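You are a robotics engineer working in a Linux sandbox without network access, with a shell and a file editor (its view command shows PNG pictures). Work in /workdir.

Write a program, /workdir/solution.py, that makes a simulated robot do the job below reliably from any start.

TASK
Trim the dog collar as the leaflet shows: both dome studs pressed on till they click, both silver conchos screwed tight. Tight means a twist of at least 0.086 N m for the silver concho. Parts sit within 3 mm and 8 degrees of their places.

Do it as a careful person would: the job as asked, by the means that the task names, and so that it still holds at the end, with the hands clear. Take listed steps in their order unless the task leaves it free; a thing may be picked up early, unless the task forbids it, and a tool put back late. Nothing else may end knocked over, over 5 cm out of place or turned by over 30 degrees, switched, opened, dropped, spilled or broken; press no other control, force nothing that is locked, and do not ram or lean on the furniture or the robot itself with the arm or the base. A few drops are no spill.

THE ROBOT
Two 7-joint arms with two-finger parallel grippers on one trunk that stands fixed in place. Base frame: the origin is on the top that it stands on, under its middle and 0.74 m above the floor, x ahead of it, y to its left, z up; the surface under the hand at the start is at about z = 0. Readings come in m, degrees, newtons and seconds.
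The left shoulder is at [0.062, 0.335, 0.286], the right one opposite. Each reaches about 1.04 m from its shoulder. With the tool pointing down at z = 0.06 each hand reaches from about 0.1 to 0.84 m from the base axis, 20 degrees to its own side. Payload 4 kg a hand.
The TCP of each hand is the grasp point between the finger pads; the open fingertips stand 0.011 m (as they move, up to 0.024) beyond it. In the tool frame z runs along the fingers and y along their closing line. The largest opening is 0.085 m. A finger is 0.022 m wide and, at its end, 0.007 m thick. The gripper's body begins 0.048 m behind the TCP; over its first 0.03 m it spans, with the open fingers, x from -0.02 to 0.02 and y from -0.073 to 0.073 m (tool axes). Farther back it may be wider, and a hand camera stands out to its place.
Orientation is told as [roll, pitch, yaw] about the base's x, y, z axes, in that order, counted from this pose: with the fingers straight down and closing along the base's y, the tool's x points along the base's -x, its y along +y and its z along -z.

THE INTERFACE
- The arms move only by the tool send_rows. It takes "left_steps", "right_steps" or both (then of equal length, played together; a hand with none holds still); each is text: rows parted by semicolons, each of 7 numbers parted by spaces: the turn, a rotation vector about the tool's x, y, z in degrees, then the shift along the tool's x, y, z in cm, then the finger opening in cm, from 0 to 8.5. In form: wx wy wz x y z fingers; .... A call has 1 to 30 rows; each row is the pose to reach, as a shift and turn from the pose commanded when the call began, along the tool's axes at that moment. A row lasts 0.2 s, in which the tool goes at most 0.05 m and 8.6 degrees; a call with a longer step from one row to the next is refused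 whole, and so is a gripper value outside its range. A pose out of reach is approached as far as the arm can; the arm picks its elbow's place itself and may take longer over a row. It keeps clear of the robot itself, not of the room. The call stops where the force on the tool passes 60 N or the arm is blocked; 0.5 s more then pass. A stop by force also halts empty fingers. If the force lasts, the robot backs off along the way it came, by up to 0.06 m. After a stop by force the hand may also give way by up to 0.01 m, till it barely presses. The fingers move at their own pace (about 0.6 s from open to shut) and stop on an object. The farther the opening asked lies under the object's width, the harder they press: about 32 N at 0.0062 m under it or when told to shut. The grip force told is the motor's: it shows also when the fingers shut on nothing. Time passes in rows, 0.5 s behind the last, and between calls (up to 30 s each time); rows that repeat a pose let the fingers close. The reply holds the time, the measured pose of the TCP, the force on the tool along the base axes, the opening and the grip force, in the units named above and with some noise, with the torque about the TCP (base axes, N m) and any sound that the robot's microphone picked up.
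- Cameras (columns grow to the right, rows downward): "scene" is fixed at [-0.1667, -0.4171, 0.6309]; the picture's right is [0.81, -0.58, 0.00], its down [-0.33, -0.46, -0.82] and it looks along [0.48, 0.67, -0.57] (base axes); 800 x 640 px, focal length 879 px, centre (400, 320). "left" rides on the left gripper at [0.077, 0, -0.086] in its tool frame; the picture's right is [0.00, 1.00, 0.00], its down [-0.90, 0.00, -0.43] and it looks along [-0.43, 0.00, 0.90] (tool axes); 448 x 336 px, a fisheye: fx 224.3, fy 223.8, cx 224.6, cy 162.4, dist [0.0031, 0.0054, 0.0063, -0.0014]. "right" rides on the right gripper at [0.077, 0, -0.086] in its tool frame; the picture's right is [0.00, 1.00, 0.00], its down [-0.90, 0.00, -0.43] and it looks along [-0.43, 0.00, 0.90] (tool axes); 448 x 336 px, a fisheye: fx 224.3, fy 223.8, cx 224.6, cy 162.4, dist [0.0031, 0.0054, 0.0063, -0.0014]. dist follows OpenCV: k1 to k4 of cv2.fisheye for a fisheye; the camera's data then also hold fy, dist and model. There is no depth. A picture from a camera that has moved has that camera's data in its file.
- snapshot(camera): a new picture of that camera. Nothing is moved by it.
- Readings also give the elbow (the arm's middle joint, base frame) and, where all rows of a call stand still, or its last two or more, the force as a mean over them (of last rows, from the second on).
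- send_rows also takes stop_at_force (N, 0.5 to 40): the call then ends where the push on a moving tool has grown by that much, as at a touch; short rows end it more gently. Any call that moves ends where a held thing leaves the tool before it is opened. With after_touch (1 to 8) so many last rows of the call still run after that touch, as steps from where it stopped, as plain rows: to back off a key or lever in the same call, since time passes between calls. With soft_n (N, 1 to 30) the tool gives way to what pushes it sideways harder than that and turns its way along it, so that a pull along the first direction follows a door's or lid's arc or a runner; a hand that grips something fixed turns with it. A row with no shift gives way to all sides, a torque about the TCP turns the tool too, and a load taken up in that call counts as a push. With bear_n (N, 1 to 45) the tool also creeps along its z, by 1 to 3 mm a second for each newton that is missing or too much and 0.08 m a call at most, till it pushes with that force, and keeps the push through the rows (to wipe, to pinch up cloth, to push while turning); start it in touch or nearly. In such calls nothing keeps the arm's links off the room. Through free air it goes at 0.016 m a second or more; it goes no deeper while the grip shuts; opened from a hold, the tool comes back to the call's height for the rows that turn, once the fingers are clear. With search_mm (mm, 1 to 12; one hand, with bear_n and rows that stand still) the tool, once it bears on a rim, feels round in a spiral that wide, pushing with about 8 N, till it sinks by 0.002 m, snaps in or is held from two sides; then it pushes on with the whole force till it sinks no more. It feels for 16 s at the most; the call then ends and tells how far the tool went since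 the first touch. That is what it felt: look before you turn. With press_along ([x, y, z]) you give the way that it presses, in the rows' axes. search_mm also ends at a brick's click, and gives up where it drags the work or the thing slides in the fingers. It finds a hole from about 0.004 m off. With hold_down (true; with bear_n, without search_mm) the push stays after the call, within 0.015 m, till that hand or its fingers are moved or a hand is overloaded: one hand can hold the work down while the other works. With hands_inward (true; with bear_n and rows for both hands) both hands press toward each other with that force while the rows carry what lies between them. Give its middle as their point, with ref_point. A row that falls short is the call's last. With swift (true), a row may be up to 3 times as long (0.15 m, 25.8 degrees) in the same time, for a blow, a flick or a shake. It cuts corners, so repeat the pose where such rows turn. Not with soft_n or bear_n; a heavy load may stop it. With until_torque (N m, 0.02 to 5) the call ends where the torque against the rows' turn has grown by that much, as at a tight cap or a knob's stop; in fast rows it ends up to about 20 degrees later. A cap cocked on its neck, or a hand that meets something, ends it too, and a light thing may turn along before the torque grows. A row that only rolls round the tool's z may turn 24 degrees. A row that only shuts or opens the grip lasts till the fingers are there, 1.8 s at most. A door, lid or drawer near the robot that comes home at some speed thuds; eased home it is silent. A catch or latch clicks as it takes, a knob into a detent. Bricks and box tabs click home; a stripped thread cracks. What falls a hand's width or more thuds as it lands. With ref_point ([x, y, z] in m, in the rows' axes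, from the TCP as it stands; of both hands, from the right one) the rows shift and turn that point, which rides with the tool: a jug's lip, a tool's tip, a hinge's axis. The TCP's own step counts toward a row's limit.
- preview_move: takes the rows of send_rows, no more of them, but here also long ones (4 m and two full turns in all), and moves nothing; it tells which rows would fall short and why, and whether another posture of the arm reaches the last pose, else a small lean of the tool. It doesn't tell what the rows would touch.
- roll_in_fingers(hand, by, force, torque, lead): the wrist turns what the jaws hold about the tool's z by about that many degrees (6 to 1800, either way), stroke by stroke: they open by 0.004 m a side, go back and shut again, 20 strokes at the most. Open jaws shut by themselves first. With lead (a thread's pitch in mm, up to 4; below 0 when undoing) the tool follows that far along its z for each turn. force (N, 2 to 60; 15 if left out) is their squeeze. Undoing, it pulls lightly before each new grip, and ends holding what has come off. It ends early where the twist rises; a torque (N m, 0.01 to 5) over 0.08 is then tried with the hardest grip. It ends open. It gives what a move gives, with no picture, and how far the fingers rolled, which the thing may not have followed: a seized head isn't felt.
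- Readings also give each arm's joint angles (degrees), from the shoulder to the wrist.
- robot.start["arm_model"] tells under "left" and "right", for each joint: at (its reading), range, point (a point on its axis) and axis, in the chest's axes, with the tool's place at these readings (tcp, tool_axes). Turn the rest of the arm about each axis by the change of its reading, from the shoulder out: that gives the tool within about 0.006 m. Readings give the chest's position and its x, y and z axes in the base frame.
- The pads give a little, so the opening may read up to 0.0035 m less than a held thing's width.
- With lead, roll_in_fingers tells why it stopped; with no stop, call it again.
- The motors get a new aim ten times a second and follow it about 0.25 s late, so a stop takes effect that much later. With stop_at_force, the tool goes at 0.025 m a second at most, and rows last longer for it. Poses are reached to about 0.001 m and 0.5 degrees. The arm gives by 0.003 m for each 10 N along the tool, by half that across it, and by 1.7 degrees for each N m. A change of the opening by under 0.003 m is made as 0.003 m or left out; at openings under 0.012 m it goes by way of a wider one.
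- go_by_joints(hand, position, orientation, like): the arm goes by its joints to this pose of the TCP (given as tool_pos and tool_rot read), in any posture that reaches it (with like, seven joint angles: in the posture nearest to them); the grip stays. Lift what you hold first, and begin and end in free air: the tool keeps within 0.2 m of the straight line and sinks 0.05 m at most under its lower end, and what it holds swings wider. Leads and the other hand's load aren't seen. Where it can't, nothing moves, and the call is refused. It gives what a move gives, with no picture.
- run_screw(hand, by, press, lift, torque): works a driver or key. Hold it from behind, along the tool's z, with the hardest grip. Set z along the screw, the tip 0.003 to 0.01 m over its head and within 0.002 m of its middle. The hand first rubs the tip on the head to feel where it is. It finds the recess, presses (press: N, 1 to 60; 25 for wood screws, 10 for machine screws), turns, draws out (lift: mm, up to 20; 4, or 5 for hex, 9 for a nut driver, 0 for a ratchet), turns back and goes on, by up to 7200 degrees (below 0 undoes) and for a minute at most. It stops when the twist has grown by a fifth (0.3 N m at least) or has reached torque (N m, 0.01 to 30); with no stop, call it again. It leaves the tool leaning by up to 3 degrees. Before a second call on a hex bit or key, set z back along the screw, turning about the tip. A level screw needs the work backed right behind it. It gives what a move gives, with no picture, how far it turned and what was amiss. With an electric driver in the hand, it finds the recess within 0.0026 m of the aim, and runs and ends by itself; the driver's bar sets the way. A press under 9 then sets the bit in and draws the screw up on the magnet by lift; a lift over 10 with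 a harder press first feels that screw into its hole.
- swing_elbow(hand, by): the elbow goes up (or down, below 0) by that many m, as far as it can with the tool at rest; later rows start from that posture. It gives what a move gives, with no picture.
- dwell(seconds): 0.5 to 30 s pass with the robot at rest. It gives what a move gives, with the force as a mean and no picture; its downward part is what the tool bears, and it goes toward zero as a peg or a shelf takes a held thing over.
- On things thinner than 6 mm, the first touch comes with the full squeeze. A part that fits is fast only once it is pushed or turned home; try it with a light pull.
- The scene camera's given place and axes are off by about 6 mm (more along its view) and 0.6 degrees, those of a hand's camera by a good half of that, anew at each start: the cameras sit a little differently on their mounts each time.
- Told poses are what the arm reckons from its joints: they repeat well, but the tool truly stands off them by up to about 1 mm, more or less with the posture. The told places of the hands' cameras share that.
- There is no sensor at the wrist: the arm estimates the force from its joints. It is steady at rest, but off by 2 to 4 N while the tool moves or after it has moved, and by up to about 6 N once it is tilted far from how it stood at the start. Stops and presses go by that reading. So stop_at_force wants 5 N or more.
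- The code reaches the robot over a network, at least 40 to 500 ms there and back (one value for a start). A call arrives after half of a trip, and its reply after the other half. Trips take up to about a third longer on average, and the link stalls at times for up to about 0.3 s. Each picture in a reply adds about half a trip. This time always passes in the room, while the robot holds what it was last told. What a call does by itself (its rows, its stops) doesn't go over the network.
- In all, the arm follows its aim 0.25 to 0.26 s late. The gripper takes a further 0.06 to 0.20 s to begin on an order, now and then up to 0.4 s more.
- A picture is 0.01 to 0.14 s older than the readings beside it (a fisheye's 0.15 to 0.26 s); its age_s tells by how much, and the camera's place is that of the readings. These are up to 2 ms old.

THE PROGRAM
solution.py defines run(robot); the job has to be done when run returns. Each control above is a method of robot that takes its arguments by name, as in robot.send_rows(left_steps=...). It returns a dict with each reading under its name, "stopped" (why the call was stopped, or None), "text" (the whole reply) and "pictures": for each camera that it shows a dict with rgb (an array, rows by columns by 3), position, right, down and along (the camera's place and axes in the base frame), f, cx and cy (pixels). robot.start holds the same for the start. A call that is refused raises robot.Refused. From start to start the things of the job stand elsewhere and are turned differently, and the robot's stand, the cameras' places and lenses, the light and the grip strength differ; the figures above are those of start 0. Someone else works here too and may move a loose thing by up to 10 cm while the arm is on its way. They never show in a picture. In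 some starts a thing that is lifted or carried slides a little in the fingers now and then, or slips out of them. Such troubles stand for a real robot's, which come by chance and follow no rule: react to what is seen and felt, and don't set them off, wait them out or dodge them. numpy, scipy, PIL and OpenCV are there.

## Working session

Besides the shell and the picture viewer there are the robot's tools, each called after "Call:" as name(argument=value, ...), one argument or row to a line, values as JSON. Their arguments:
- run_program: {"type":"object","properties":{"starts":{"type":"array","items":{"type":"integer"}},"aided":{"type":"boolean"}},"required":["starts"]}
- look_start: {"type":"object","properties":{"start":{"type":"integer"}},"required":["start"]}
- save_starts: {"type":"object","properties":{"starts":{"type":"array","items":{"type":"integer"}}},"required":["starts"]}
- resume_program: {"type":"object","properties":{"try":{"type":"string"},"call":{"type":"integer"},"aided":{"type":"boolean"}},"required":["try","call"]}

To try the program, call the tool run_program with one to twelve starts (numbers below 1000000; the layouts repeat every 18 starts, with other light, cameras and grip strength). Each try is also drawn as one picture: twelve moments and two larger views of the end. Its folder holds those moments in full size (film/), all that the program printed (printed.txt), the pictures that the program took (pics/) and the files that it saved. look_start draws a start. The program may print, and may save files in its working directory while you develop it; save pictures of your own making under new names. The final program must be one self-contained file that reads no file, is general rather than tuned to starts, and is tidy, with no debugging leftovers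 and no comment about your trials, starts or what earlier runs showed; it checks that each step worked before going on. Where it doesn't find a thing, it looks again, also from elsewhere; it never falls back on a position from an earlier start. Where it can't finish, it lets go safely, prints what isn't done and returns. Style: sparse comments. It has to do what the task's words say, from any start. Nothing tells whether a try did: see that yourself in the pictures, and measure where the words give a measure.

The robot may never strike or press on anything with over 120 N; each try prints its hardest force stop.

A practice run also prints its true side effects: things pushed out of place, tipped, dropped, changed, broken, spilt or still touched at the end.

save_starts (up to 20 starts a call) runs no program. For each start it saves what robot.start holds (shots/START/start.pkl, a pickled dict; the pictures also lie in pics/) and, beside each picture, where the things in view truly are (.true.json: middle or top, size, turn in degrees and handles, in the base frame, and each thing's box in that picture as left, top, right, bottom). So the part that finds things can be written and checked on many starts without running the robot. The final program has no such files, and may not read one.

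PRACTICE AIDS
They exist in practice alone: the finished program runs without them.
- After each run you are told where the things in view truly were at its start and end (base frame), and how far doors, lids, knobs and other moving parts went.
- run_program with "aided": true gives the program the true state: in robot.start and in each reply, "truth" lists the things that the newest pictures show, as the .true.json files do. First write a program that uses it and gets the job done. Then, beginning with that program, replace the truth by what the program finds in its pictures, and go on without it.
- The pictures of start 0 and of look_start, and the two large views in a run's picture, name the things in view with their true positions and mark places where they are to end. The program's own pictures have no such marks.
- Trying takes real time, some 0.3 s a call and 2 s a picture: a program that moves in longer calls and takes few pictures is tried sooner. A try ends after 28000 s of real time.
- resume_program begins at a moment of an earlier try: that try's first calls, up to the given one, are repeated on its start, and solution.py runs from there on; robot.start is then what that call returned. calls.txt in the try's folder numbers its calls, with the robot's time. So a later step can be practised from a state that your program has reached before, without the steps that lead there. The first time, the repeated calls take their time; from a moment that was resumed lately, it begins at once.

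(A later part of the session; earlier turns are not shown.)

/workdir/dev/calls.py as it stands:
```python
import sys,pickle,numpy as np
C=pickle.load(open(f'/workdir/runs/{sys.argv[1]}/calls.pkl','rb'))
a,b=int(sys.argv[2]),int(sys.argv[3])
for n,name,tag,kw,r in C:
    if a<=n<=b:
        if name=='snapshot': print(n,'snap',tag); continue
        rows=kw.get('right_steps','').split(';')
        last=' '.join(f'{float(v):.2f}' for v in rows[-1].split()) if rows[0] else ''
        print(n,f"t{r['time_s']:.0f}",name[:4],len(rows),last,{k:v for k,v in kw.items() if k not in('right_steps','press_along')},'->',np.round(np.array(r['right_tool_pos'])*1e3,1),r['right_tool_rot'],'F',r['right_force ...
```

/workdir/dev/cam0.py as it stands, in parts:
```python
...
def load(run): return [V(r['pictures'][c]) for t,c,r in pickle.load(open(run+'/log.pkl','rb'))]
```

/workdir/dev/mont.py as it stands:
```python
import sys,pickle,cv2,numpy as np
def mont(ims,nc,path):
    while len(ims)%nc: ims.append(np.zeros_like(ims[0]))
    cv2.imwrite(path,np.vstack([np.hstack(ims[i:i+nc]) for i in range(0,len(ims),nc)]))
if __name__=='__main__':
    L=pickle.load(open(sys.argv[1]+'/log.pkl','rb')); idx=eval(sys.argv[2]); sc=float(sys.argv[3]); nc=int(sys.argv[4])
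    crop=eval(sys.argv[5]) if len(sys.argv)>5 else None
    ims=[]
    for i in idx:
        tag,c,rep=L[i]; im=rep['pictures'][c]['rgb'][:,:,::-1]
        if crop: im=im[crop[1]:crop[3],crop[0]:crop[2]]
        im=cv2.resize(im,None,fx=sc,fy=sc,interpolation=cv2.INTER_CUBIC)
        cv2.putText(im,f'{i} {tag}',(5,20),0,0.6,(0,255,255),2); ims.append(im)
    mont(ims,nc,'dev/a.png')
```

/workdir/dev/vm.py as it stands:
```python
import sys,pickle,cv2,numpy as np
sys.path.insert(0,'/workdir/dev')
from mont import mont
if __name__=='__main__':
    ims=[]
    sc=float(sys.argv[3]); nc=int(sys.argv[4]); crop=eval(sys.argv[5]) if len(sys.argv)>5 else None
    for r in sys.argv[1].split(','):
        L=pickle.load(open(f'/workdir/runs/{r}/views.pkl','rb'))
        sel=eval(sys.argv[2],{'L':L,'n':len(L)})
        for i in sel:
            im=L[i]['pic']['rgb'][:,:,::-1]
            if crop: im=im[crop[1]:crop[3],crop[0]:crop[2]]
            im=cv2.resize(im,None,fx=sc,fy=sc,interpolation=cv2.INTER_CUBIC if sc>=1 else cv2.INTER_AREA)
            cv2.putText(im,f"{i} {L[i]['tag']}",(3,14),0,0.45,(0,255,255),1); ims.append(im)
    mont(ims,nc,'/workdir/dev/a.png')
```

Call:
run_program(
  starts=[2,3,4,5],
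  aided=true,
)

```text
start 2: the program ran to its end; ended at 228 s after 116 calls; force stops 0; side effects: none; picture: runs/026_start2/film.png
truly, at the start (base frame, m): dog collar middle [0.192, 0.2, 0.006], turned 92.0 degrees; brass plate middle [0.305, 0.078, 0.018], turned -90.0 degrees; leather rosette middle [0.305, 0.273, 0.019], turned -90.0 degrees; leather rosette middle [0.305, -0.055, 0.019], turned -90.0 degrees; silver concho middle [0.305, 0.208, 0.022], turned 90.0 degrees; dome stud middle [0.305, 0.155, 0.022], turned 90.0 degrees; silver concho middle [0.305, -0.117, 0.022], turned 90.0 degrees; dome stud middle [0.305, 0.001, 0.022], turned 90.0 degrees; collar leaflet middle [0.462, 0.093, 0.133], turned -92.0 degrees; peg board middle [0.305, 0.08, 0.01], turned -90.0 degrees; maul head middle [0.32, -0.295, 0.031], turned -90.0 degrees; leather ring middle [0.23, -0.24, 0.006], turned -90.0 degrees
truly, at the end (base frame, m): dog collar middle [0.192, 0.2, 0.006], turned 92.0 degrees; brass plate middle [-0.031, 0.16, 0.001], turned 76.0 degrees; leather rosette middle [0.305, 0.273, 0.019], turned -90.0 degrees; leather rosette middle [0.305, -0.055, 0.019], turned -90.0 degrees; silver concho middle [0.305, 0.208, 0.022], turned 90.0 degrees; dome stud middle [0.305, 0.155, 0.022], turned 90.0 degrees; silver concho middle [0.305, -0.117, 0.022], turned 90.0 degrees; dome stud middle [0.305, 0.001, 0.022], turned 90.0 degrees; peg board middle [0.305, 0.08, 0.01], turned -90.0 degrees; collar leaflet middle [0.462, 0.093, 0.133], turned -92.0 degrees; leather ring middle [0.16, -0.24, 0.006], turned -90.0 degrees; leather ring middle [0.23, -0.24, 0.006], turned -90.0 degrees
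Looking again: the right arm fell short (stopped in row 13 (right hand): the held thing left the tool; the commanded pose is now the measured one)
Looking again: the right arm fell short (out of reach)
Looking again: no plate is to be seen
Not done: plate, stud, stud, rosette, rosette, concho, concho

start 3: the program ran to its end; ended at 698 s after 377 calls; force stops 0; side effects: none; picture: runs/026_start3/film.png
truly, at the start (base frame, m): dog collar middle [0.229, 0.06, 0.006], turned -83.0 degrees; brass plate middle [0.406, 0.159, 0.018], turned -84.0 degrees; leather rosette middle [0.385, 0.353, 0.019], turned -84.0 degrees; leather rosette middle [0.421, 0.027, 0.019], turned -84.0 degrees; silver concho middle [0.392, 0.289, 0.022], turned 96.0 degrees; dome stud middle [0.398, 0.236, 0.022], turned 96.0 degrees; silver concho middle [0.428, -0.034, 0.022], turned 96.0 degrees; dome stud middle [0.415, 0.083, 0.022], turned 96.0 degrees; collar leaflet middle [0.602, 0.078, 0.133], turned -91.0 degrees; peg board middle [0.406, 0.162, 0.01], turned -84.0 degrees; leather ring middle [0.33, -0.24, 0.006], turned -90.0 degrees; leather ring middle [0.26, -0.24, 0.006], turned -90.0 degrees; maul head middle [0.42, -0.295, 0.031], turned -90.0 degrees; leather ring middle [0.33, -0.31, 0.006], turned -90.0 degrees
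truly, at the end (base frame, m): dog collar middle [0.233, 0.062, 0.006], turned -83.0 degrees; brass plate middle [0.233, 0.058, 0.006], turned -83.0 degrees; leather rosette middle [0.223, 0.133, 0.007], turned -83.0 degrees; leather rosette middle [0.243, -0.017, 0.006], turned -88.0 degrees; silver concho middle [0.392, 0.289, 0.022], turned 96.0 degrees; dome stud middle [0.23, 0.085, 0.013], turned 97.0 degrees; silver concho middle [0.243, -0.017, 0.014], turned -165.0 degrees; dome stud middle [0.237, 0.031, 0.013], turned 97.0 degrees; peg board middle [0.406, 0.162, 0.01], turned -84.0 degrees; collar leaflet middle [0.602, 0.078, 0.133], turned -91.0 degrees
Looking again: the concho is not where it was seen
Looking again: the concho is not where it was seen
Looking again: the concho is not where it was seen
Not done: concho

start 4: the program ran to its end; ended at 1126 s after 649 calls; force stops 0; side effects: none; picture: runs/026_start4/film.png
truly, at the start (base frame, m): dog collar middle [0.221, 0.136, 0.006], turned 104.0 degrees; brass plate middle [0.405, 0.047, 0.018], turned -87.0 degrees; leather rosette middle [0.393, 0.242, 0.019], turned -87.0 degrees; leather rosette middle [0.413, -0.085, 0.019], turned -87.0 degrees; silver concho middle [0.397, 0.177, 0.022], turned 93.0 degrees; dome stud middle [0.4, 0.124, 0.022], turned 93.0 degrees; silver concho middle [0.417, -0.147, 0.022], turned 93.0 degrees; dome stud middle [0.41, -0.029, 0.022], turned 93.0 degrees; collar leaflet middle [0.602, 0.026, 0.133], turned -98.0 degrees; peg board middle [0.405, 0.05, 0.01], turned -87.0 degrees; leather ring middle [0.33, -0.24, 0.006], turned -90.0 degrees; maul head middle [0.42, -0.295, 0.031], turned -90.0 degrees; leather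 ring middle [0.26, -0.24, 0.006], turned -90.0 degrees; leather ring middle [0.33, -0.31, 0.006], turned -90.0 degrees; leather ring middle [0.26, -0.31, 0.006], turned -90.0 degrees
truly, at the end (base frame, m): dog collar middle [0.227, 0.136, 0.006], turned 98.0 degrees; brass plate middle [0.226, 0.139, 0.006], turned 98.0 degrees; leather rosette middle [0.215, 0.215, 0.006], turned -81.0 degrees; leather rosette middle [0.237, 0.064, 0.006], turned -84.0 degrees; silver concho middle [0.215, 0.215, 0.014], turned -173.0 degrees; dome stud middle [0.222, 0.167, 0.013], turned 99.0 degrees; silver concho middle [0.237, 0.065, 0.014], turned -157.0 degrees; dome stud middle [0.23, 0.113, 0.013], turned 98.0 degrees; peg board middle [0.405, 0.05, 0.01], turned -87.0 degrees; leather ring middle [0.26, -0.24, 0.006], turned -90.0 degrees; leather ring middle [0.33, -0.24, 0.006], turned -90.0 degrees; collar leaflet middle [0.602, 0.026, 0.133], turned -98.0 degrees; leather ring middle [0.26, -0.31, 0.006], turned -90.0 degrees; leather ring middle [0.33, -0.31, 0.006], turned -90.0 degrees; maul head middle [0.42, -0.295, 0.031], turned -90.0 degrees
Looking again: the concho is not on its place
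Looking again: the concho is not where it was seen
Looking again: the concho is not in the fingers
The collar is trimmed.

start 5: the program ran to its end; ended at 795 s after 477 calls; force stops 0; side effects: none; picture: runs/026_start5/film.png
truly, at the start (base frame, m): dog collar middle [0.255, 0.13, 0.006], turned -96.0 degrees; brass plate middle [0.371, 0.086, 0.018], turned -90.0 degrees; leather rosette middle [0.372, 0.281, 0.019], turned -90.0 degrees; leather rosette middle [0.371, -0.047, 0.019], turned -90.0 degrees; silver concho middle [0.372, 0.216, 0.022], turned 90.0 degrees; dome stud middle [0.371, 0.163, 0.022], turned 90.0 degrees; silver concho middle [0.371, -0.109, 0.022], turned 90.0 degrees; dome stud middle [0.371, 0.009, 0.022], turned 90.0 degrees; collar leaflet middle [0.558, 0.023, 0.133], turned -88.0 degrees; peg board middle [0.371, 0.088, 0.01], turned -90.0 degrees; leather ring middle [0.33, -0.24, 0.006], turned -90.0 degrees; leather ring middle [0.26, -0.24, 0.006], turned -90.0 degrees; maul head middle [0.42, -0.295, 0.031], turned -90.0 degrees
truly, at the end (base frame, m): dog collar middle [0.255, 0.126, 0.006], turned -99.0 degrees; brass plate middle [0.254, 0.122, 0.006], turned -99.0 degrees; leather rosette middle [0.267, 0.197, 0.006], turned -100.0 degrees; leather rosette middle [0.243, 0.047, 0.006], turned -108.0 degrees; silver concho middle [0.266, 0.198, 0.014], turned -179.0 degrees; dome stud middle [0.259, 0.149, 0.013], turned 82.0 degrees; silver concho middle [0.243, 0.048, 0.014], turned 171.0 degrees; dome stud middle [0.25, 0.096, 0.013], turned 81.0 degrees; peg board middle [0.371, 0.088, 0.01], turned -90.0 degrees; collar leaflet middle [0.558, 0.023, 0.133], turned -88.0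 degrees
The collar is trimmed.
```

```bash
cd /workdir && cat runs/026_start2/notes.txt | cut -c1-180; python3 dev/calls.py 026_start2 38 60 | cut -c1-250
```

```text
#7 v1 t14 survey 0.59 [188.0 232.0 0 -87.5] 0.51 [304.0 82.0 0 -90.0]
#11 v1 t27 bench [136.0 157.0 0] -0.31
#27 v9 t55 ends [0.43, 0.92]
#27 v9 t55 mount [-3.29 -2.39 1.98] [-0.45 0.06 0.41] 0.15 [190.2 203.3 0 92.4] [304.7 80.0 0 -90.0] [1.27 0.94 2.31 0.18]
#27 v9 t55 place -0.19 rosette 0.92
#27 v9 t55 place -0.13 concho 0.69
#27 v9 t55 place -0.0745 stud 0.88
#27 v9 t55 place 0.0025 plate 0.99
#27 v9 t55 place 0.0795 stud 0.92
#27 v9 t55 place 0.14 rosette 0.91
#27 v9 t55 place 0.20 concho 1.11
#29 v10 t61 part plate 0.0124 [0.77] [190.6 201.9 4.6 92.4] [0.41 -1.36 0 0.01]
#29 v10 t61 aim 0.0000 0.99 {'strap': 0.94, ('post', -27.0): 1.0, ('post', 27.0): 1.0} [0.4 0.63 0 -0]
#33 v11 t70 part plate 0.95 [1.0] [303.6 76.7 17.0 -90.2] [-1.08 -0.77 0 -0.14]
#33 v11 t70 part plate 0.95 [1.0] [303.6 76.7 17.0 -90.2] [-0 -0 0 -0.01]
#36 v12 t73 hover 89.81 0.0000 True 1.00 [0.54 1.07 0 0.07]
#42 v12 t83 grip [0.49 0 21.5] 0.0221 40.50 [0 0.49 -0.18]
#47 v12 t95 TROUBLE the right arm fell short (stopped in row 13 (right hand): the held thing left the tool; the commanded pose is now the measured one)
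#53 v14 t106 survey 0.47 [190.0 226.0 0 -87.5] 0.58 [304.0 80.0 0 -90.0]
#69 v22 t136 ends [0.4, 0.74]
#69 v22 t136 mount [-3.29 -2.39 1.98] [-0.45 0.06 0.41] 0.16 [190.3 203.3 0 92.3] [304.7 79.9 0 -90.1] [2.06 1.07 3.8 0.22]
#69 v22 t136 place -0.19 rosette 0.92
#69 v22 t136 place -0.13 concho 0.68
#69 v22 t136 place -0.0745 stud 0.89
#69 v22 t136 place 0.0025 stud 0.0000
#69 v22 t136 place 0.0795 stud 0.91
#69 v22 t136 place 0.14 rosette 0.91
#69 v22 t136 place 0.20 concho 1.09
#69 v22 t136 seek plate 0.75 [190.5 202.5 14.4 -100.0]
#71 v23 t143 part plate 1.00 [0.88] [190.6 204.3 4.6 76.0] [0.24 0.93 0 -16.3]
#71 v23 t143 aim 0.0000 0.88 {'strap': 0.84, ('plate', 0.0): 0.59} [-0.21 1.77 0 0.16]
#73 v24 t145 part plate 1.00 [0.91] [191.2 204.0 4.3 76.5] [0.69 1.46 0 -3.52]
#73 v24 t145 part plate 1.00 [0.91] [191.2 204.0 4.3 76.5] [-0 -0 0 0.01]
#76 v25 t148 hover -103.51 0.0000 False 0.90 [-1.13 -4.87 0 -0.27]
#81 v25 t156 grip [0.17 0 24.8] 0.0221 40.50 [-0.09 -0.06 0.32]
#86 v26 t166 set down [-30.6 160.4 0] [-30.8 161.2 0.3] 0.0006
#90 v26 t174 TROUBLE the right arm fell short (out of reach)
#96 v28 t185 survey 0.58 [190.0 226.0 0 -87.5] 0.58 [304.0 80.0 0 -90.0]
#112 v36 t214 ends [0.38, 0.91]
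#112 v36 t214 mount [-3.29 -2.39 1.98] [-0.45 0.06 0.41] 0.16 [190.2 203.2 0 92.3] [304.7 79.7 0 -90.1] [1.34 1.6 2.22 0.2]
#112 v36 t214 place -0.19 rosette 0.91
#112 v36 t214 place -0.13 concho 0.62
#112 v36 t214 place -0.0745 stud 0.88
#112 v36 t214 place 0.0025 stud 0.0000
#112 v36 t214 place 0.0795 stud 0.90
#112 v36 t214 place 0.14 rosette 0.91
#112 v36 t214 place 0.20 concho 1.10
#112 v36 t214 seek plate 0.0641 [306.0 7.5 4.4 -80.0]
#114 v37 t221 part plate 0.0102 [0.77] [190.5 204.5 4.6 92.4] [0.28 1.34 0 0.09]
#114 v37 t221 aim 0.0000 0.99 {'strap': 0.94, ('post', -27.0): 1.0, ('post', 27.0): 1.0} [0.45 0.23 0 -0]
#114 v37 t221 TROUBLE no plate is to be seen
38 t77 send 6 0.05 -0.05 0.09 -0.00 -0.02 0.38 3.50 {} -> [303.8  77.1  42.3] [0.0, 0.0, 90.0] F [0.0, -0.3, 0.0] Tz 0.06 w 0.0348 
39 t79 send 6 0.00 0.00 0.00 0.01 0.00 0.00 3.50 {} -> [303.6  76.7  42.7] [0.0, 0.1, 90.0] F [1.4, 0.5, -0.4] Tz 0.22 w 0.0348 
40 t80 send 4 0.00 0.00 0.00 0.00 0.00 0.43 3.50 {} -> [303.7  77.1  38. ] [0.0, 0.1, 89.9] F [-1.2, -0.4, 1.0] Tz 0.16 w 0.0348 
41 t82 send 2 0.00 0.00 0.00 0.00 0.00 0.00 2.70 {} -> [303.6  77.2  38.2] [0.0, 0.0, 90.0] F [-1.2, -0.5, 1.2] Tz 0.15 w 0.0268 
42 t83 send 2 0.00 0.00 0.00 0.00 0.00 0.00 0.00 {} -> [303.6  77.2  38.2] [0.0, 0.0, 90.0] F [-1.2, -0.6, 1.0] Tz 0.15 w 0.0221 
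43 t85 send 5 0.00 0.00 0.00 0.00 0.00 -0.50 0.00 {} -> [303.2  76.8  43. ] [0.0, 0.0, 90.0] F [-0.4, 0.4, 0.5] Tz -0.09 w 0.0221 
44 t86 send 2 0.00 0.00 0.00 0.00 0.00 -0.48 0.00 {} -> [303.3  76.9  48.1] [0.0, 0.0, 90.0] F [0.6, 0.4, -2.7] Tz -0.13 w 0.0221 
45 t88 send 7 0.00 0.00 -0.00 -12.64 11.30 -0.00 0.00 {} -> [190.9 203.7  47.9] [0.0, 0.1, 90.0] F [-1.3, 0.0, -0.1] Tz 0.02 w 0.0221 
46 t92 send 13 0.06 -0.02 -94.85 0.01 0.01 -0.01 0.00 {} -> [190.8 203.6  48.3] [-0.4, 0.2, -175.3] F [0.0, 0.9, 0.5] Tz 0.06 w 0.0221 
47 t95 send 13 0.02 -0.02 -87.55 -0.01 0.01 -0.01 0.00 {} -> [190.5 203.7  48.8] [0.2, 0.2, -87.5] F [0.0, 0.7, -0.6] Tz 0.07 w 0.0 stopped in row 13 (right hand): the held thing left the tool; the commanded pose is now the measured one
48 t98 send 9 0.00 0.00 0.00 0.01 0.01 -4.29 0.00 {} -> [190.1 203.6  91.8] [0.2, 0.2, -87.5] F [-0.3, 0.0, -0.1] Tz -0.04 w 0.0 
49 t101 send 11 0.00 0.00 0.00 0.02 0.02 -5.79 0.00 {} -> [190.7 203.3 149.5] [0.2, 0.2, -87.5] F [0.8, -0.3, -0.4] Tz 0.07 w 0.0 
50 t104 send 11 0.29 -0.06 -67.50 -20.65 7.08 -6.06 8.50 {} -> [2.695e+02 2.000e-01 2.092e+02] [0.0, 0.1, -20.2] F [0.0, 1.0, -1.4] Tz 0.0 w 0.0853 
51 snap survey
52 t106 send 8 0.00 -0.05 -0.10 6.34 23.22 -0.02 8.50 {} -> [289.6 239.8 208.8] [-0.1, 0.0, -20.2] F [0.0, 1.6, -0.4] Tz 0.09 w 0.0853 
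53 snap survey
54 t110 send 5 -0.05 0.01 24.90 5.70 -0.19 8.96 6.00 {} -> [235.1 257.9 120. ] [-0.2, 0.0, -44.8] F [-0.6, 2.2, -0.4] Tz -0.02 w 0.0603 
55 snap cal
56 t114 send 13 -0.08 0.07 85.10 -0.03 0.01 2.52 6.00 {} -> [235.6 257.5  94.6] [0.0, 0.0, -129.9] F [-0.4, -0.5, 0.4] Tz 0.05 w 0.0603 
57 snap cal
58 t117 send 10 0.00 0.00 65.05 -6.90 5.78 -2.50 6.00 {} -> [235.9 167.5 120.3] [-0.4, -0.1, 164.9] F [0.1, 0.9, -0.3] Tz 0.05 w 0.0603 
59 snap cal
60 t121 send 16 -0.19 -0.15 -105.05 -0.01 0.01 2.53 6.00 {} -> [235.6 167.3  94.3] [0.1, -0.1, -90.0] F [-0.5, 0.5, 1.0] Tz -0.01 w 0.0603 
```

```bash
cd /workdir && sed -n '/FITTED rosette -76/,$p' runs/026_start3/notes.txt | grep -v stroke | cut -c1-180;  echo; sed -n '/FITTED rosette -76/,$p' runs/026_start4/notes.txt | grep -v " place -\?0"| cut -c1-150
```

```text
#189 v34 t328 FITTED rosette -76.00 TRUE[0.54 0.42 5] y-83 tilt0
#191 v35 t331 part concho -0.0000 [0.0, 0.42] [241.1 -17.1 8.5 -82.6] [0 0 0 0]
#191 v35 t331 aim 76.00 0.96 {'strap': 0.97, ('rosette', 76.0): 0.95} [0.01 0.74 0 0.05]
#193 v36 t334 part concho 0.86 [0.89, 1.0] [427.2 -34.3 17.0 -83.6] [4.08 -3.03 0 0]
#193 v36 t334 part concho 0.86 [0.89, 1.0] [427.2 -34.3 17.0 -83.6] [-0 0.01 0 0]
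#196 v37 t338 hover -83.57 0.0000 True 0.90 [0.94 -0.49 0 0]
#201 v37 t346 grip [-0.12 -0 25.2] 0.0229 39.80 [0.23 0.34 0.01]
#205 v38 t351 over 0.71 -0.85 0.97 [0.13 0.02 -0.24 -0.08] TRUE[0.45 -0.16 0] y98 tilt0
#211 v38 t363 probe concho [0.18 0] depth 0.50 [-3.2 -2.1 8.8] ['heard: snap']
#216 v39 t372 part concho 0.97 [1.0, 1.0] [241.4 -16.8 8.5 -82.5] [0.31 -0.43 0 0]
#216 v39 t372 aim 76.00 0.92 {'strap': 0.97, ('rosette', 76.0): 0.88} [0.09 -0.43 0 0.03]
#317 v39 t579 screwed 2112.04 0.24
#318 v39 t582 FITTED concho 76.00 TRUE[1.74 -0.17 8] y-165 tilt0
#320 v40 t584 part concho -0.0000 [0.07, 0.92] [222.7 133.2 8.5 -82.5] [1.28 -0.66 0 0]
#320 v40 t584 aim -76.00 0.96 {'strap': 0.98, ('rosette', -76.0): 0.93} [1.48 -1.1 0 0.01]
#322 v41 t588 part concho 0.23 [0.37] [386.5 285.4 17.0 -83.6] [0.85 -1.21 0 0]
#322 v41 t588 TROUBLE the concho is not where it was seen
#328 v43 t599 survey 0.51 [232.0 58.0 0 -82.5] 0.72 [404.0 160.0 0 -83.5]
#344 v51 t628 ends [0.95, 0.72]
#344 v51 t628 mount [3.96 -1.13 1.73] [-0.31 -0.2 0.03] 0.22 [232.2 56.4 0 -82.6] [406.1 161.0 0 -83.5] [1.47 0.97 2.1 0.65]
#344 v51 t628 place -0.19 plate 0.0000
#344 v51 t628 place -0.13 concho 0.99
#344 v51 t628 place -0.0745 plate 0.0000
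#344 v51 t628 place 0.0025 stud 0.0010
#344 v51 t628 place 0.0795 stud 0.0000
#344 v51 t628 place 0.14 plate 0.0000
#344 v51 t628 place 0.20 plate 0.0000
#346 v52 t634 part concho -0.0000 [0.02, 0.33] [222.4 131.8 8.5 -82.6] [0 0 0 0]
#346 v52 t634 aim -76.00 0.96 {'strap': 0.97, ('rosette', -76.0): 0.95} [0.7 0.81 0 0.09]
#349 v53 t641 part concho 0.0006 [0.35] [386.3 284.7 8 -83.5] [0.54 0.01 0 0]
#349 v53 t641 TROUBLE the concho is not where it was seen
#355 v55 t652 survey 0.51 [232.0 58.0 0 -82.5] 0.72 [402.0 160.0 0 -83.5]
#371 v63 t681 ends [0.96, 0.7]
#371 v63 t681 mount [3.96 -1.13 1.73] [-0.31 -0.2 0.03] 0.21 [232.3 56.4 0 -82.6] [406.2 161.0 0 -83.5] [1.44 1.54 1.86 0.77]
#371 v63 t681 place -0.19 plate 0.0000
#371 v63 t681 place -0.13 concho 1.02
#371 v63 t681 place -0.0745 stud 0.0009
#371 v63 t681 place 0.0025 stud 0.0004
#371 v63 t681 place 0.0795 plate 0.0000
#371 v63 t681 place 0.14 plate 0.0000
#371 v63 t681 place 0.20 plate 0.0000
#373 v64 t687 part concho -0.0000 [0.02, 0.5] [222.5 131.8 8.5 -82.6] [0 0 0 0]
#373 v64 t687 aim -76.00 0.95 {'strap': 0.99, ('rosette', -76.0): 0.95} [0.67 0.87 0 0.07]
#375 v65 t691 part concho 0.38 [0.55] [382.6 287.1 8 -83.5] [-2.14 0.43 0 0]
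#375 v65 t691 TROUBLE the concho is not where it was seen

#200 v34 t332 FITTED rosette -76.00 TRUE[0.61 -0.94 5] y-76 tilt0
#202 v35 t333 part concho -0.0000 [0.64, 0.33] [204.7 211.2 8.5 104.0] [0.92 -4.23 0 0]
#202 v35 t333 aim 76.00 0.95 {'strap': 0.91, ('rosette', 76.0): 0.95} [-0.13 -0.16 0 0.05]
#205 v36 t340 part concho 1.02 [1.0, 1.0] [397.5 178.2 8 -86.7] [5.85 3.41 0 0]
#205 v36 t340 part concho 0.99 [0.89, 1.0] [396.6 177.7 17.0 -86.7] [-0.86 -0.51 0 0]
#207 v37 t341 part concho 1.01 [0.86, 1.0] [396.8 177.4 17.0 -86.7] [0.21 -0.28 0 0]
#207 v37 t341 part concho 1.02 [0.86, 1.0] [396.8 177.4 17.0 -86.7] [-0 0 0 0]
#210 v38 t347 hover -86.65 0.0000 True 0.96 [0.52 0.58 0 0]
#216 v38 t356 grip [-0.22 -0 25.9] 0.0227 40.10 [0.08 0.28 0.74]
#220 v39 t361 over 0.67 0.44 0.95 [0.02 0.01 -0.02 0] TRUE[-0.06 0.56 -0.1] y104 tilt0
#224 v39 t368 probe concho [-0 0.02] depth 0.60 [-0.3 -0.9 2.5] ['heard: snap']
#229 v40 t376 part concho 0.80 [0.64, 0.58] [200.3 211.9 8.5 104.0] [-3.21 -3.4 0 0]
#229 v40 t376 aim 76.00 0.96 {'strap': 0.91, ('rosette', 76.0): 0.87} [0.89 0.47 0 0.21]
#229 v40 t376 TROUBLE the concho is not on its place
#235 v42 t386 survey 0.51 [216.0 166.0 0 -75.5] 0.72 [402.0 50.0 0 -87.0]
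#251 v50 t413 ends [0.76, 0.96]
#251 v50 t413 mount [2.25 -4.39 -9.82] [-0.22 -0.28 0.23] 0.20 [222.5 142.2 0 104.3] [405.2 50.5 0 -86.7] [0.98 1.07 2.95 0.64]
#251 v50 t413 seek concho 1.07 [202.5 213.0 12.0 -90.0]
#253 v51 t419 part concho 0.86 [0.55, 0.92] [201.5 213.1 8.5 104.3] [-2.28 -2.7 0 0]
#253 v51 t419 aim 76.00 0.95 {'strap': 0.9, ('rosette', 76.0): 0.8} [0.5 0.49 0 -0]
#255 v52 t420 part concho 0.46 [0.52, 0.92] [202.6 212.4 8.5 -90.0] [0.11 -0.64 0 0]
#255 v52 t420 TROUBLE the concho is not where it was seen
#261 v54 t430 survey 0.52 [216.0 166.0 0 -75.5] 0.72 [402.0 50.0 0 -87.0]
#277 v62 t457 ends [0.77, 0.95]
#277 v62 t457 mount [2.25 -4.39 -9.82] [-0.22 -0.28 0.23] 0.20 [222.4 142.2 0 104.3] [405.1 50.7 0 -86.6] [1.09 1.36 3.56 0.58]
#277 v62 t457 seek concho 0.52 [424.5 -162.0 12.0 -90.0]
#279 v63 t463 part concho 0.69 [1.0, 0.33] [204.3 215.8 8.5 104.3] [0.64 -0.06 0 0]
#279 v63 t463 aim 76.00 0.94 {'strap': 0.91, ('rosette', 76.0): 0.85} [0.44 0.09 0 -0.04]
#286 v63 t475 stroke -0.02 140 140 g19 F4 TRUE[0.82 0.04 12.0] y-44 tilt0 ['heard: snap']
#290 v63 t484 stroke 0.07 140 280 g18 F5 TRUE[0.82 1.04 12.0] y173 tilt0 ['heard: snap']
#294 v63 t493 stroke -0.05 140 420 g18 F5 TRUE[0.82 0.04 12.0] y38 tilt0 ['heard: snap']
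#298 v63 t501 stroke 0.06 140 559 g19 F4 TRUE[1.82 0.04 11.0] y-103 tilt0 ['heard: snap']
#302 v63 t510 stroke -0.12 140 699 g18 F6 TRUE[0.82 0.04 11.0] y115 tilt0 ['heard: snap']
#306 v63 t517 stroke 0.01 33 732 g17 F1 TRUE[1.82 0.04 11.0] y90 tilt0 ['heard: snap']
#310 v63 t525 stroke 0.05 140 872 g18 F3 TRUE[-0.18 1.04 11.0] y-45 tilt0 ['heard: snap']
#314 v63 t534 stroke 0.06 140 1013 g17 F4 TRUE[2.82 1.04 10.0] y166 tilt0 ['heard: snap']
#318 v63 t543 stroke 0.06 140 1153 g19 F3 TRUE[-1.18 0.04 10.0] y24 tilt0 ['heard: snap']
#322 v63 t552 stroke 0.07 98 1251 g18 F0 TRUE[-0.18 1.04 10.0] y-63 tilt0 ['heard: snap']
#325 v63 t558 stroke 0.18 6 1256 g18 F5 TRUE[0.82 1.04 10.0] y-62 tilt0 ['heard: snap']
#328 v63 t563 stroke 0.01 6 1262 g18 F5 TRUE[-0.18 1.04 10.0] y-61 tilt0 ['heard: snap']
#331 v63 t567 stroke 0.16 6 1268 g18 F7 TRUE[-0.18 1.04 10.0] y-61 tilt0 ['heard: snap']
#334 v63 t572 stroke 0.01 6 1273 g19 F4 TRUE[0.82 1.04 10.0] y-61 tilt0 ['heard: snap']
#337 v63 t577 stroke 0.16 6 1279 g19 F5 TRUE[1.82 0.04 10.0] y-61 tilt0 ['heard: snap']
#341 v63 t585 stroke -0.08 140 1419 g18 F6 TRUE[0.82 0.04 10.0] y166 tilt0 ['heard: snap']
#344 v63 t591 stroke 0.26 6 1425 g19 F7 TRUE[-1.18 2.04 10.0] y159 tilt0 ['heard: snap']
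#347 v63 t596 stroke 0.11 6 1431 g19 F7 TRUE[-1.18 2.04 10.0] y152 tilt0 ['heard: snap']
#350 v63 t600 stroke -0.01 6 1437 g19 F6 TRUE[-1.18 2.04 10.0] y148 tilt0 ['heard: snap']
#353 v63 t605 stroke 0.02 6 1442 g19 F4 TRUE[-1.18 2.04 10.0] y148 tilt0 ['heard: snap']
#356 v63 t610 stroke 0.13 6 1448 g18 F4 TRUE[-0.18 1.04 10.0] y148 tilt0 ['heard: snap']
#360 v63 t618 stroke -0.11 140 1588 g18 F5 TRUE[-0.18 1.04 9] y16 tilt0 ['heard: snap']
#363 v63 t624 stroke 0.19 6 1594 g19 F5 TRUE[0.82 1.04 9] y9 tilt0 ['heard: snap']
#367 v63 t632 stroke -0.07 140 1733 g19 F4 TRUE[-0.18 1.04 9] y-134 tilt0 ['heard: snap']
#371 v63 t640 stroke 0.01 140 1873 g18 F3 TRUE[-0.18 1.04 9] y77 tilt0 ['heard: snap']
#375 v63 t648 stroke -0.02 31 1903 g20 F1 TRUE[-0.18 1.04 9] y45 tilt0 ['heard: snap']
#379 v63 t657 stroke -0.08 140 2044 g18 F4 TRUE[-0.18 1.04 9] y-104 tilt0 ['heard: snap']
#383 v63 t664 stroke 0.01 40 2084 g19 F4 TRUE[-0.18 1.04 8] y-147 tilt0 ['heard: snap']
#387 v63 t670 stroke 0.04 40 2124 g21 F4 TRUE[0.82 0.04 8] y-167 tilt0 ['heard: snap']
#390 v63 t676 stroke 0.18 6 2130 g20 F5 TRUE[1.82 0.04 8] y-168 tilt0 ['heard: snap']
#393 v63 t680 stroke 0.22 6 2136 g20 F4 TRUE[1.82 0.04 8] y-168 tilt0 ['heard: snap']
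#396 v63 t685 stroke 0.23 6 2142 g20 F6 TRUE[2.82 -0.96 8] y-168 tilt0 ['heard: snap']
#399 v63 t689 stroke 0.22 6 2148 g20 F4 TRUE[2.82 -0.96 8] y-169 tilt0 ['heard: snap']
#402 v63 t694 stroke 0.12 6 2154 g20 F6 TRUE[2.82 -0.96 8] y-169 tilt0 ['heard: snap']
#405 v63 t699 stroke 0.21 6 2160 g20 F5 TRUE[2.82 -0.96 8] y-170 tilt0 ['heard: snap']
#408 v63 t704 stroke 0.02 6 2166 g21 F4 TRUE[2.82 -0.96 8] y-170 tilt0 ['heard: snap']
#409 v63 t706 screwed 2165.91 0.17
#410 v63 t709 FITTED concho 76.00 TRUE[1.82 -1.96 8] y-170 tilt0
#412 v64 t711 part concho -0.0000 [0.45, 0.25] [239.5 69.3 8.5 104.2] [-2 0.71 0 0]
#412 v64 t711 aim -76.00 0.53 {'strap': 0.82, ('rosette', -76.0): 0.93} [-1.72 -2.19 0 -3.4]
#415 v65 t716 part concho 1.01 [1.0, 1.0] [416.2 -145.5 8 -90.0] [-8.33 16.5 0 0]
#415 v65 t716 part concho 0.96 [0.93, 1.0] [416.5 -146.2 17.0 -90.0] [0.31 -0.63 0 0]
#418 v66 t719 hover -86.62 0.0000 True 0.88 [0.6 -0.55 0 0]
#423 v66 t727 grip [0.08 -0 36.2] 0.0000 32.40 [0.32 -0.13 0.64]
#423 v66 t727 TROUBLE the concho is not in the fingers
#429 v68 t737 survey 0.51 [216.0 164.0 0 -79.0] 0.73 [402.0 50.0 0 -86.5]
#445 v76 t764 ends [0.72, 0.95]
#445 v76 t764 mount [2.25 -4.39 -9.82] [-0.22 -0.28 0.23] 0.24 [220.5 140.0 0 100.9] [405.6 50.3 0 -86.6] [0.72 1.19 3.03 0.76]
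#447 v77 t769 part concho -0.0000 [0.5, 0.25] [231.9 62.3 8.5 100.9] [-2.9 -3.16 0 0]
#447 v77 t769 aim -76.00 0.94 {'strap': 0.82, ('rosette', -76.0): 0.93} [0.72 0.21 0 -0]
#449 v78 t772 part concho 0.99 [0.91, 1.0] [416.7 -146.1 17.0 -86.6] [3.51 -0.26 0 0]
#449 v78 t772 part concho 0.99 [0.91, 1.0] [416.7 -146.1 17.0 -86.6] [0 0 0 0]
#452 v79 t775 hover -86.64 0.0000 True 0.90 [0.95 0.44 0 0]
#457 v79 t783 grip [-0.13 -0 25.1] 0.0227 40.10 [0.49 0.12 -0.06]
#461 v80 t788 over 0.74 -0.85 0.87 [0.31 0.06 0.16 -0.07] TRUE[-1.12 -0.34 0.6] y101 tilt0
#464 v80 t793 probe concho [0.04 0.09] depth 0.70 [-1.4 -0.5 7.1] ['heard: snap']
#469 v81 t802 part concho 1.05 [1.0, 1.0] [235.9 65.3 8.5 100.9] [0.31 -0.27 0 0]
#469 v81 t802 aim -76.00 0.83 {'strap': 0.84, ('rosette', -76.0): 0.89} [0.34 -0.43 0 0.01]
#478 v81 t817 stroke -0.07 47 47 g17 F-1 TRUE[1.11 -0.19 12.0] y67 tilt0 ['heard: snap']
#481 v81 t822 stroke 0.08 6 53 g19 F4 TRUE[1.11 -0.19 12.0] y60 tilt0 ['heard: snap']
#485 v81 t828 stroke -0.14 15 68 g19 F0 TRUE[1.11 -0.19 12.0] y43 tilt0 ['heard: snap']
#489 v81 t834 stroke 0.00 35 103 g18 F1 TRUE[1.11 -1.19 12.0] y9 tilt0 ['heard: snap']
#492 v81 t839 stroke 0.14 6 109 g18 F4 TRUE[1.11 -1.19 12.0] y3 tilt0 ['heard: snap']
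#496 v81 t846 stroke -0.08 53 162 g18 F0 TRUE[1.11 -1.19 12.0] y-55 tilt0 ['heard: snap']
#500 v81 t853 stroke -0.04 38 200 g17 F-0 TRUE[2.11 -1.19 12.0] y-98 tilt0 ['heard: snap']
#504 v81 t861 stroke 0.05 140 340 g18 F7 TRUE[0.11 -0.19 12.0] y126 tilt0 ['heard: snap']
#508 v81 t869 stroke -0.04 45 385 g18 F-0 TRUE[-0.89 0.81 12.0] y78 tilt0 ['heard: snap']
#512 v81 t875 stroke -0.09 34 419 g17 F-1 TRUE[0.11 -0.19 12.0] y50 tilt0 ['heard: snap']
#516 v81 t883 stroke 0.04 80 499 g17 F-1 TRUE[0.11 1.81 12.0] y-24 tilt0 ['heard: snap']
#519 v81 t889 stroke 0.08 6 505 g17 F6 TRUE[3.11 -3.19 11.0] y-36 tilt0 ['heard: snap']
#522 v81 t894 stroke 0.20 6 511 g20 F7 TRUE[4.11 -4.19 11.0] y-40 tilt0 ['heard: snap']
#526 v81 t900 stroke -0.08 140 651 g18 F6 TRUE[-4.89 -0.19 11.0] y-173 tilt0 ['heard: snap']
#529 v81 t907 stroke 0.08 6 657 g19 F5 TRUE[-1.89 2.81 11.0] y-178 tilt0 ['heard: snap']
#533 v81 t914 stroke -0.02 140 796 g18 F6 TRUE[3.11 1.81 11.0] y38 tilt0 ['heard: snap']
#537 v81 t923 stroke 0.02 61 857 g18 F-2 TRUE[1.11 -4.19 11.0] y-18 tilt0 ['heard: snap']
#541 v81 t930 stroke -0.13 52 909 g18 F-0 TRUE[1.11 -5.19 11.0] y-65 tilt0 ['heard: snap']
#545 v81 t937 stroke 0.02 20 929 g20 F-1 TRUE[6.11 -6.19 11.0] y-84 tilt0 ['heard: snap']
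#549 v81 t943 stroke 0.06 28 958 g18 F-1 TRUE[4.11 -5.19 11.0] y-113 tilt0 ['heard: snap']
#552 v81 t948 stroke 0.09 6 964 g19 F9 TRUE[6.11 -5.19 11.0] y-120 tilt0 ['heard: snap']
#556 v81 t957 stroke 0.05 140 1104 g19 F7 TRUE[-6.89 -0.19 10.0] y97 tilt0 ['heard: snap']
#559 v81 t964 stroke 0.09 6 1109 g18 F7 TRUE[0.11 -0.19 10.0] y103 tilt0 ['heard: snap']
#563 v81 t970 stroke 0.04 140 1249 g18 F7 TRUE[0.11 0.81 10.0] y-30 tilt0 ['heard: snap']
#567 v81 t979 stroke -0.04 102 1351 g19 F-0 TRUE[0.11 0.81 10.0] y-135 tilt0 ['heard: snap']
#570 v81 t985 stroke 0.09 6 1357 g18 F6 TRUE[0.11 0.81 10.0] y-136 tilt0 ['heard: snap']
#573 v81 t990 stroke 0.21 6 1364 g19 F7 TRUE[1.11 -0.19 10.0] y-139 tilt0 ['heard: snap']
#576 v81 t995 stroke 0.17 6 1370 g19 F7 TRUE[1.11 -0.19 10.0] y-144 tilt0 ['heard: snap']
#579 v81 t1000 stroke -0.11 6 1376 g18 F5 TRUE[2.11 -1.19 10.0] y-154 tilt0 ['heard: snap']
#583 v81 t1006 stroke 0.01 65 1441 g20 F-0 TRUE[1.11 -2.19 10.0] y142 tilt0 ['heard: snap']
#587 v81 t1013 stroke 0.06 34 1475 g18 F-1 TRUE[2.11 -0.19 10.0] y112 tilt0 ['heard: snap']
#590 v81 t1018 stroke 0.14 6 1481 g18 F7 TRUE[1.11 -1.19 10.0] y110 tilt0 ['heard: snap']
#594 v81 t1026 stroke -0.10 87 1568 g18 F-1 TRUE[1.11 -1.19 10.0] y29 tilt0 ['heard: snap']
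#598 v81 t1034 stroke -0.08 140 1708 g19 F7 TRUE[1.11 -0.19 9] y-113 tilt0 ['heard: snap']
#602 v81 t1043 stroke 0.00 75 1784 g19 F0 TRUE[0.11 0.81 9] y168 tilt0 ['heard: snap']
#606 v81 t1049 stroke -0.08 21 1805 g18 F0 TRUE[1.11 -0.19 9] y155 tilt0 ['heard: snap']
#610 v81 t1057 stroke 0.01 134 1939 g18 F-0 TRUE[1.11 -0.19 9] y13 tilt0 ['heard: snap']
#613 v81 t1064 stroke 0.18 6 1945 g19 F6 TRUE[0.11 1.81 9] y8 tilt0 ['heard: snap']
#616 v81 t1068 stroke 0.13 6 1951 g19 F7 TRUE[0.11 0.81 9] y1 tilt0 ['heard: snap']
#620 v81 t1075 stroke -0.08 99 2049 g18 F7 TRUE[0.11 0.81 9] y-102 tilt0 ['heard: snap']
#624 v81 t1082 stroke 0.05 40 2089 g18 F6 TRUE[0.11 0.81 8] y-133 tilt0 ['heard: snap']
#627 v81 t1087 stroke 0.18 6 2095 g19 F6 TRUE[0.11 0.81 8] y-136 tilt0 ['heard: snap']
#630 v81 t1091 stroke 0.02 6 2101 g19 F6 TRUE[0.11 0.81 8] y-139 tilt0 ['heard: snap']
#633 v81 t1096 stroke 0.09 6 2106 g19 F5 TRUE[1.11 -0.19 8] y-146 tilt0 ['heard: snap']
#636 v81 t1101 stroke 0.12 6 2112 g19 F5 TRUE[1.11 0.81 8] y-151 tilt0 ['heard: snap']
#639 v81 t1106 stroke 0.11 6 2117 g20 F6 TRUE[0.11 -0.19 8] y-154 tilt0 ['heard: snap']
#642 v81 t1111 stroke 0.37 6 2123 g20 F6 TRUE[1.11 -0.19 8] y-156 tilt0 ['heard: snap']
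#645 v81 t1115 stroke 0.22 5 2128 g19 F5 TRUE[1.11 -0.19 8] y-157 tilt0 ['heard: snap']
#646 v81 t1117 screwed 2128.36 0.16
#647 v81 t1120 FITTED concho -76.00 TRUE[1.11 -0.19 8] y-157 tilt0
```

```bash
cd /workdir && cat > dev/yaws.py <<'E'
import pickle,numpy as np,sys
C=pickle.load(open(f'/workdir/runs/{sys.argv[1]}/calls.pkl','rb'))
for n,name,tag,kw,r in C[int(sys.argv[2])-1:int(sys.argv[3])]:
    if name!='send_rows': continue
    T=r.get('truth',[]); p=np.array(r['right_tool_pos'][:2])
    f=lambda nm:min([t for t in T if t['name'].endswith(nm)],key=lambda t:np.linalg.norm(t['centre'][:2]-p),default={'yaw':None})['yaw']
    print(n,len(kw.get('right_steps','').split(';')),r['right_tool_rot'][2],np.round(np.array(r['right_tool_pos'])*1e3,1),'F',r['right_force'],'T',r['right_torque'][2],r['right_gripper_width'],r['right_grip_force'],'con',f('concho'),'ros',f('rosette'),'col',f('dog collar'),'S' if r['stopped'] else '')
E
python3 dev/yaws.py 026_start4 380 400;  python3 dev/yaws.py 026_start4 512 528
```

```text
380 10 -39.6 [204.6 216.3  34.8] F [-1.1, 0.2, -0.5] T 0.2 0.0324 0.0 con -104.0 ros -75.0 col 104.0 
381 5 -39.6 [204.5 216.   34.7] F [-1.1, -2.4, 6.4] T 0.19 0.0227 19.1 con -104.0 ros -75.0 col 104.0 
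382 2 -45.7 [204.5 216.2  34.3] F [-0.8, -0.9, 6.1] T 0.2 0.0227 18.4 con -111.0 ros -75.0 col 104.0 
383 2 -79.5 [204.1 217.   33.1] F [-1.0, 0.3, 4.3] T 0.38 0.0224 19.1 con -147.0 ros -76.0 col 104.0 
384 5 -39.6 [204.7 216.5  34.3] F [-1.1, 1.5, 0.1] T 0.18 0.0328 0.0 con -147.0 ros -76.0 col 103.0 
385 5 -39.8 [204.7 216.4  33.9] F [-1.5, -0.6, 7.7] T 0.15 0.0224 18.8 con -147.0 ros -76.0 col 103.0 
386 2 -45.8 [204.3 216.8  33. ] F [-1.1, 0.4, 4.2] T 0.19 0.022 19.0 con -151.0 ros -76.0 col 103.0 
387 2 -79.5 [204.6 218.   32.9] F [-0.8, 2.5, 4.2] T 0.14 0.0227 21.0 con -167.0 ros -76.0 col 103.0 
388 5 -39.8 [205.  215.5  34.8] F [0.3, 0.8, -1.4] T 0.17 0.0328 0.0 con -167.0 ros -76.0 col 103.0 
389 5 -39.9 [204.4 216.3  33.9] F [-0.5, -1.8, 5.6] T 0.19 0.0224 18.5 con -168.0 ros -76.0 col 103.0 
390 2 -45.3 [204.2 216.8  33.1] F [-1.0, -0.4, 4.6] T 0.37 0.0227 19.7 con -168.0 ros -76.0 col 103.0 
391 4 -40.0 [205.  215.7  33.9] F [-1.6, 1.4, -1.2] T 0.37 0.0331 0.0 con -168.0 ros -77.0 col 103.0 
392 5 -39.9 [204.3 216.7  34.4] F [-1.5, -1.9, 7.5] T 0.38 0.0224 18.7 con -168.0 ros -77.0 col 103.0 
393 2 -45.5 [204.4 217.   33.1] F [-1.7, 0.8, 4.3] T 0.6 0.0227 20.5 con -168.0 ros -77.0 col 103.0 
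394 4 -39.9 [204.5 216.6  34.4] F [-1.3, 2.4, -1.7] T 0.25 0.0331 0.0 con -168.0 ros -77.0 col 103.0 
395 5 -39.8 [204.3 216.6  34.2] F [-1.5, 0.0, 5.4] T 0.27 0.0224 18.6 con -168.0 ros -77.0 col 102.0 
396 2 -45.5 [204.3 217.   33.2] F [-0.8, 1.3, 5.5] T 0.5 0.0227 20.4 con -168.0 ros -77.0 col 102.0 
397 4 -39.6 [205.1 216.5  34.5] F [-1.0, 1.5, -1.4] T 0.14 0.0328 0.1 con -169.0 ros -77.0 col 102.0 
398 5 -39.5 [204.7 216.5  34. ] F [-1.0, -0.8, 5.8] T 0.13 0.0224 18.4 con -169.0 ros -77.0 col 102.0 
399 2 -45.4 [204.3 217.   33.2] F [0.1, 1.2, 3.5] T 0.35 0.0227 20.3 con -169.0 ros -77.0 col 102.0 
400 4 -39.8 [205.  216.5  34.4] F [-0.7, 1.9, -0.8] T 0.08 0.0328 0.1 con -169.0 ros -78.0 col 102.0 
512 7 -82.5 [235.9  65.6  32.9] F [-0.2, 2.6, -1.4] T 0.13 0.022 16.9 con 50.0 ros -81.0 col 102.0 S
513 5 -48.1 [235.6  65.7  34.6] F [-1.4, 0.4, 0.1] T 0.17 0.0335 0.0 con 50.0 ros -81.0 col 101.0 
514 5 -48.6 [235.7  65.6  33. ] F [-1.5, -1.3, 7.0] T 0.08 0.022 17.0 con 56.0 ros -81.0 col 101.0 
515 2 -54.5 [235.6  65.6  33. ] F [-0.7, -1.6, 7.0] T 0.12 0.022 17.5 con 50.0 ros -81.0 col 101.0 
516 7 -128.9 [235.5  66.1  32.5] F [-1.1, 1.7, -1.3] T 0.01 0.022 16.7 con -24.0 ros -81.0 col 101.0 S
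517 7 -48.1 [236.   65.1  35. ] F [-1.8, 2.3, -1.3] T 0.01 0.0335 0.2 con -24.0 ros -81.0 col 102.0 
518 5 -48.2 [235.4  65.9  33.1] F [-2.0, -0.4, 5.8] T 0.09 0.0224 18.2 con -28.0 ros -81.0 col 101.0 
519 2 -54.2 [235.8  66.3  32.7] F [-1.5, 2.1, 5.6] T 0.17 0.0224 16.7 con -36.0 ros -81.0 col 101.0 
520 4 -48.4 [235.8  64.8  35.1] F [-1.0, 1.4, -0.8] T 0.06 0.0335 0.0 con -36.0 ros -81.0 col 101.0 
521 5 -48.4 [235.6  64.8  34. ] F [-1.7, -0.7, 7.3] T 0.03 0.022 19.4 con -35.0 ros -81.0 col 102.0 
522 2 -54.5 [236.   65.3  33.5] F [-2.0, -0.6, 7.0] T 0.23 0.022 19.8 con -40.0 ros -81.0 col 102.0 
523 4 -48.5 [235.5  64.7  34.8] F [-0.8, 1.3, -1.5] T 0.34 0.0335 0.0 con -40.0 ros -81.0 col 101.0 
524 5 -48.6 [235.1  64.9  33.6] F [-0.8, -0.9, 5.5] T 0.28 0.022 18.2 con -35.0 ros -81.0 col 101.0 
525 2 -54.4 [235.8  65.2  33.4] F [-2.3, 1.8, 6.0] T 0.2 0.022 18.1 con -40.0 ros -81.0 col 101.0 
526 7 171.7 [236.6  64.4  32.6] F [-0.4, -0.3, 5.6] T 0.23 0.022 17.6 con -173.0 ros -82.0 col 100.0 
527 10 -48.1 [236.6  64.8  34.4] F [-1.7, 3.3, -2.0] T 0.11 0.0335 0.0 con -173.0 ros -82.0 col 100.0 
528 5 -48.5 [235.9  65.3  34. ] F [-2.7, -0.5, 6.1] T 0.14 0.0227 19.7 con -172.0 ros -82.0 col 101.0 
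```

```bash
cd /workdir && python3 dev/vm.py 026_start3 "[36,39,41,53]" 3 4 "(174,12,274,112)"; cp dev/a.png dev/b.png;  python3 dev/vm.py 026_start4 "[36,40,52,81]" 3 4 "(174,12,274,112)"; python3 -c "
import cv2,numpy as np
cv2.imwrite('dev/a.png',np.vstack([cv2.imread('dev/b.png'),cv2.imread('dev/a.png')]))"
```

```text
(no output)
```

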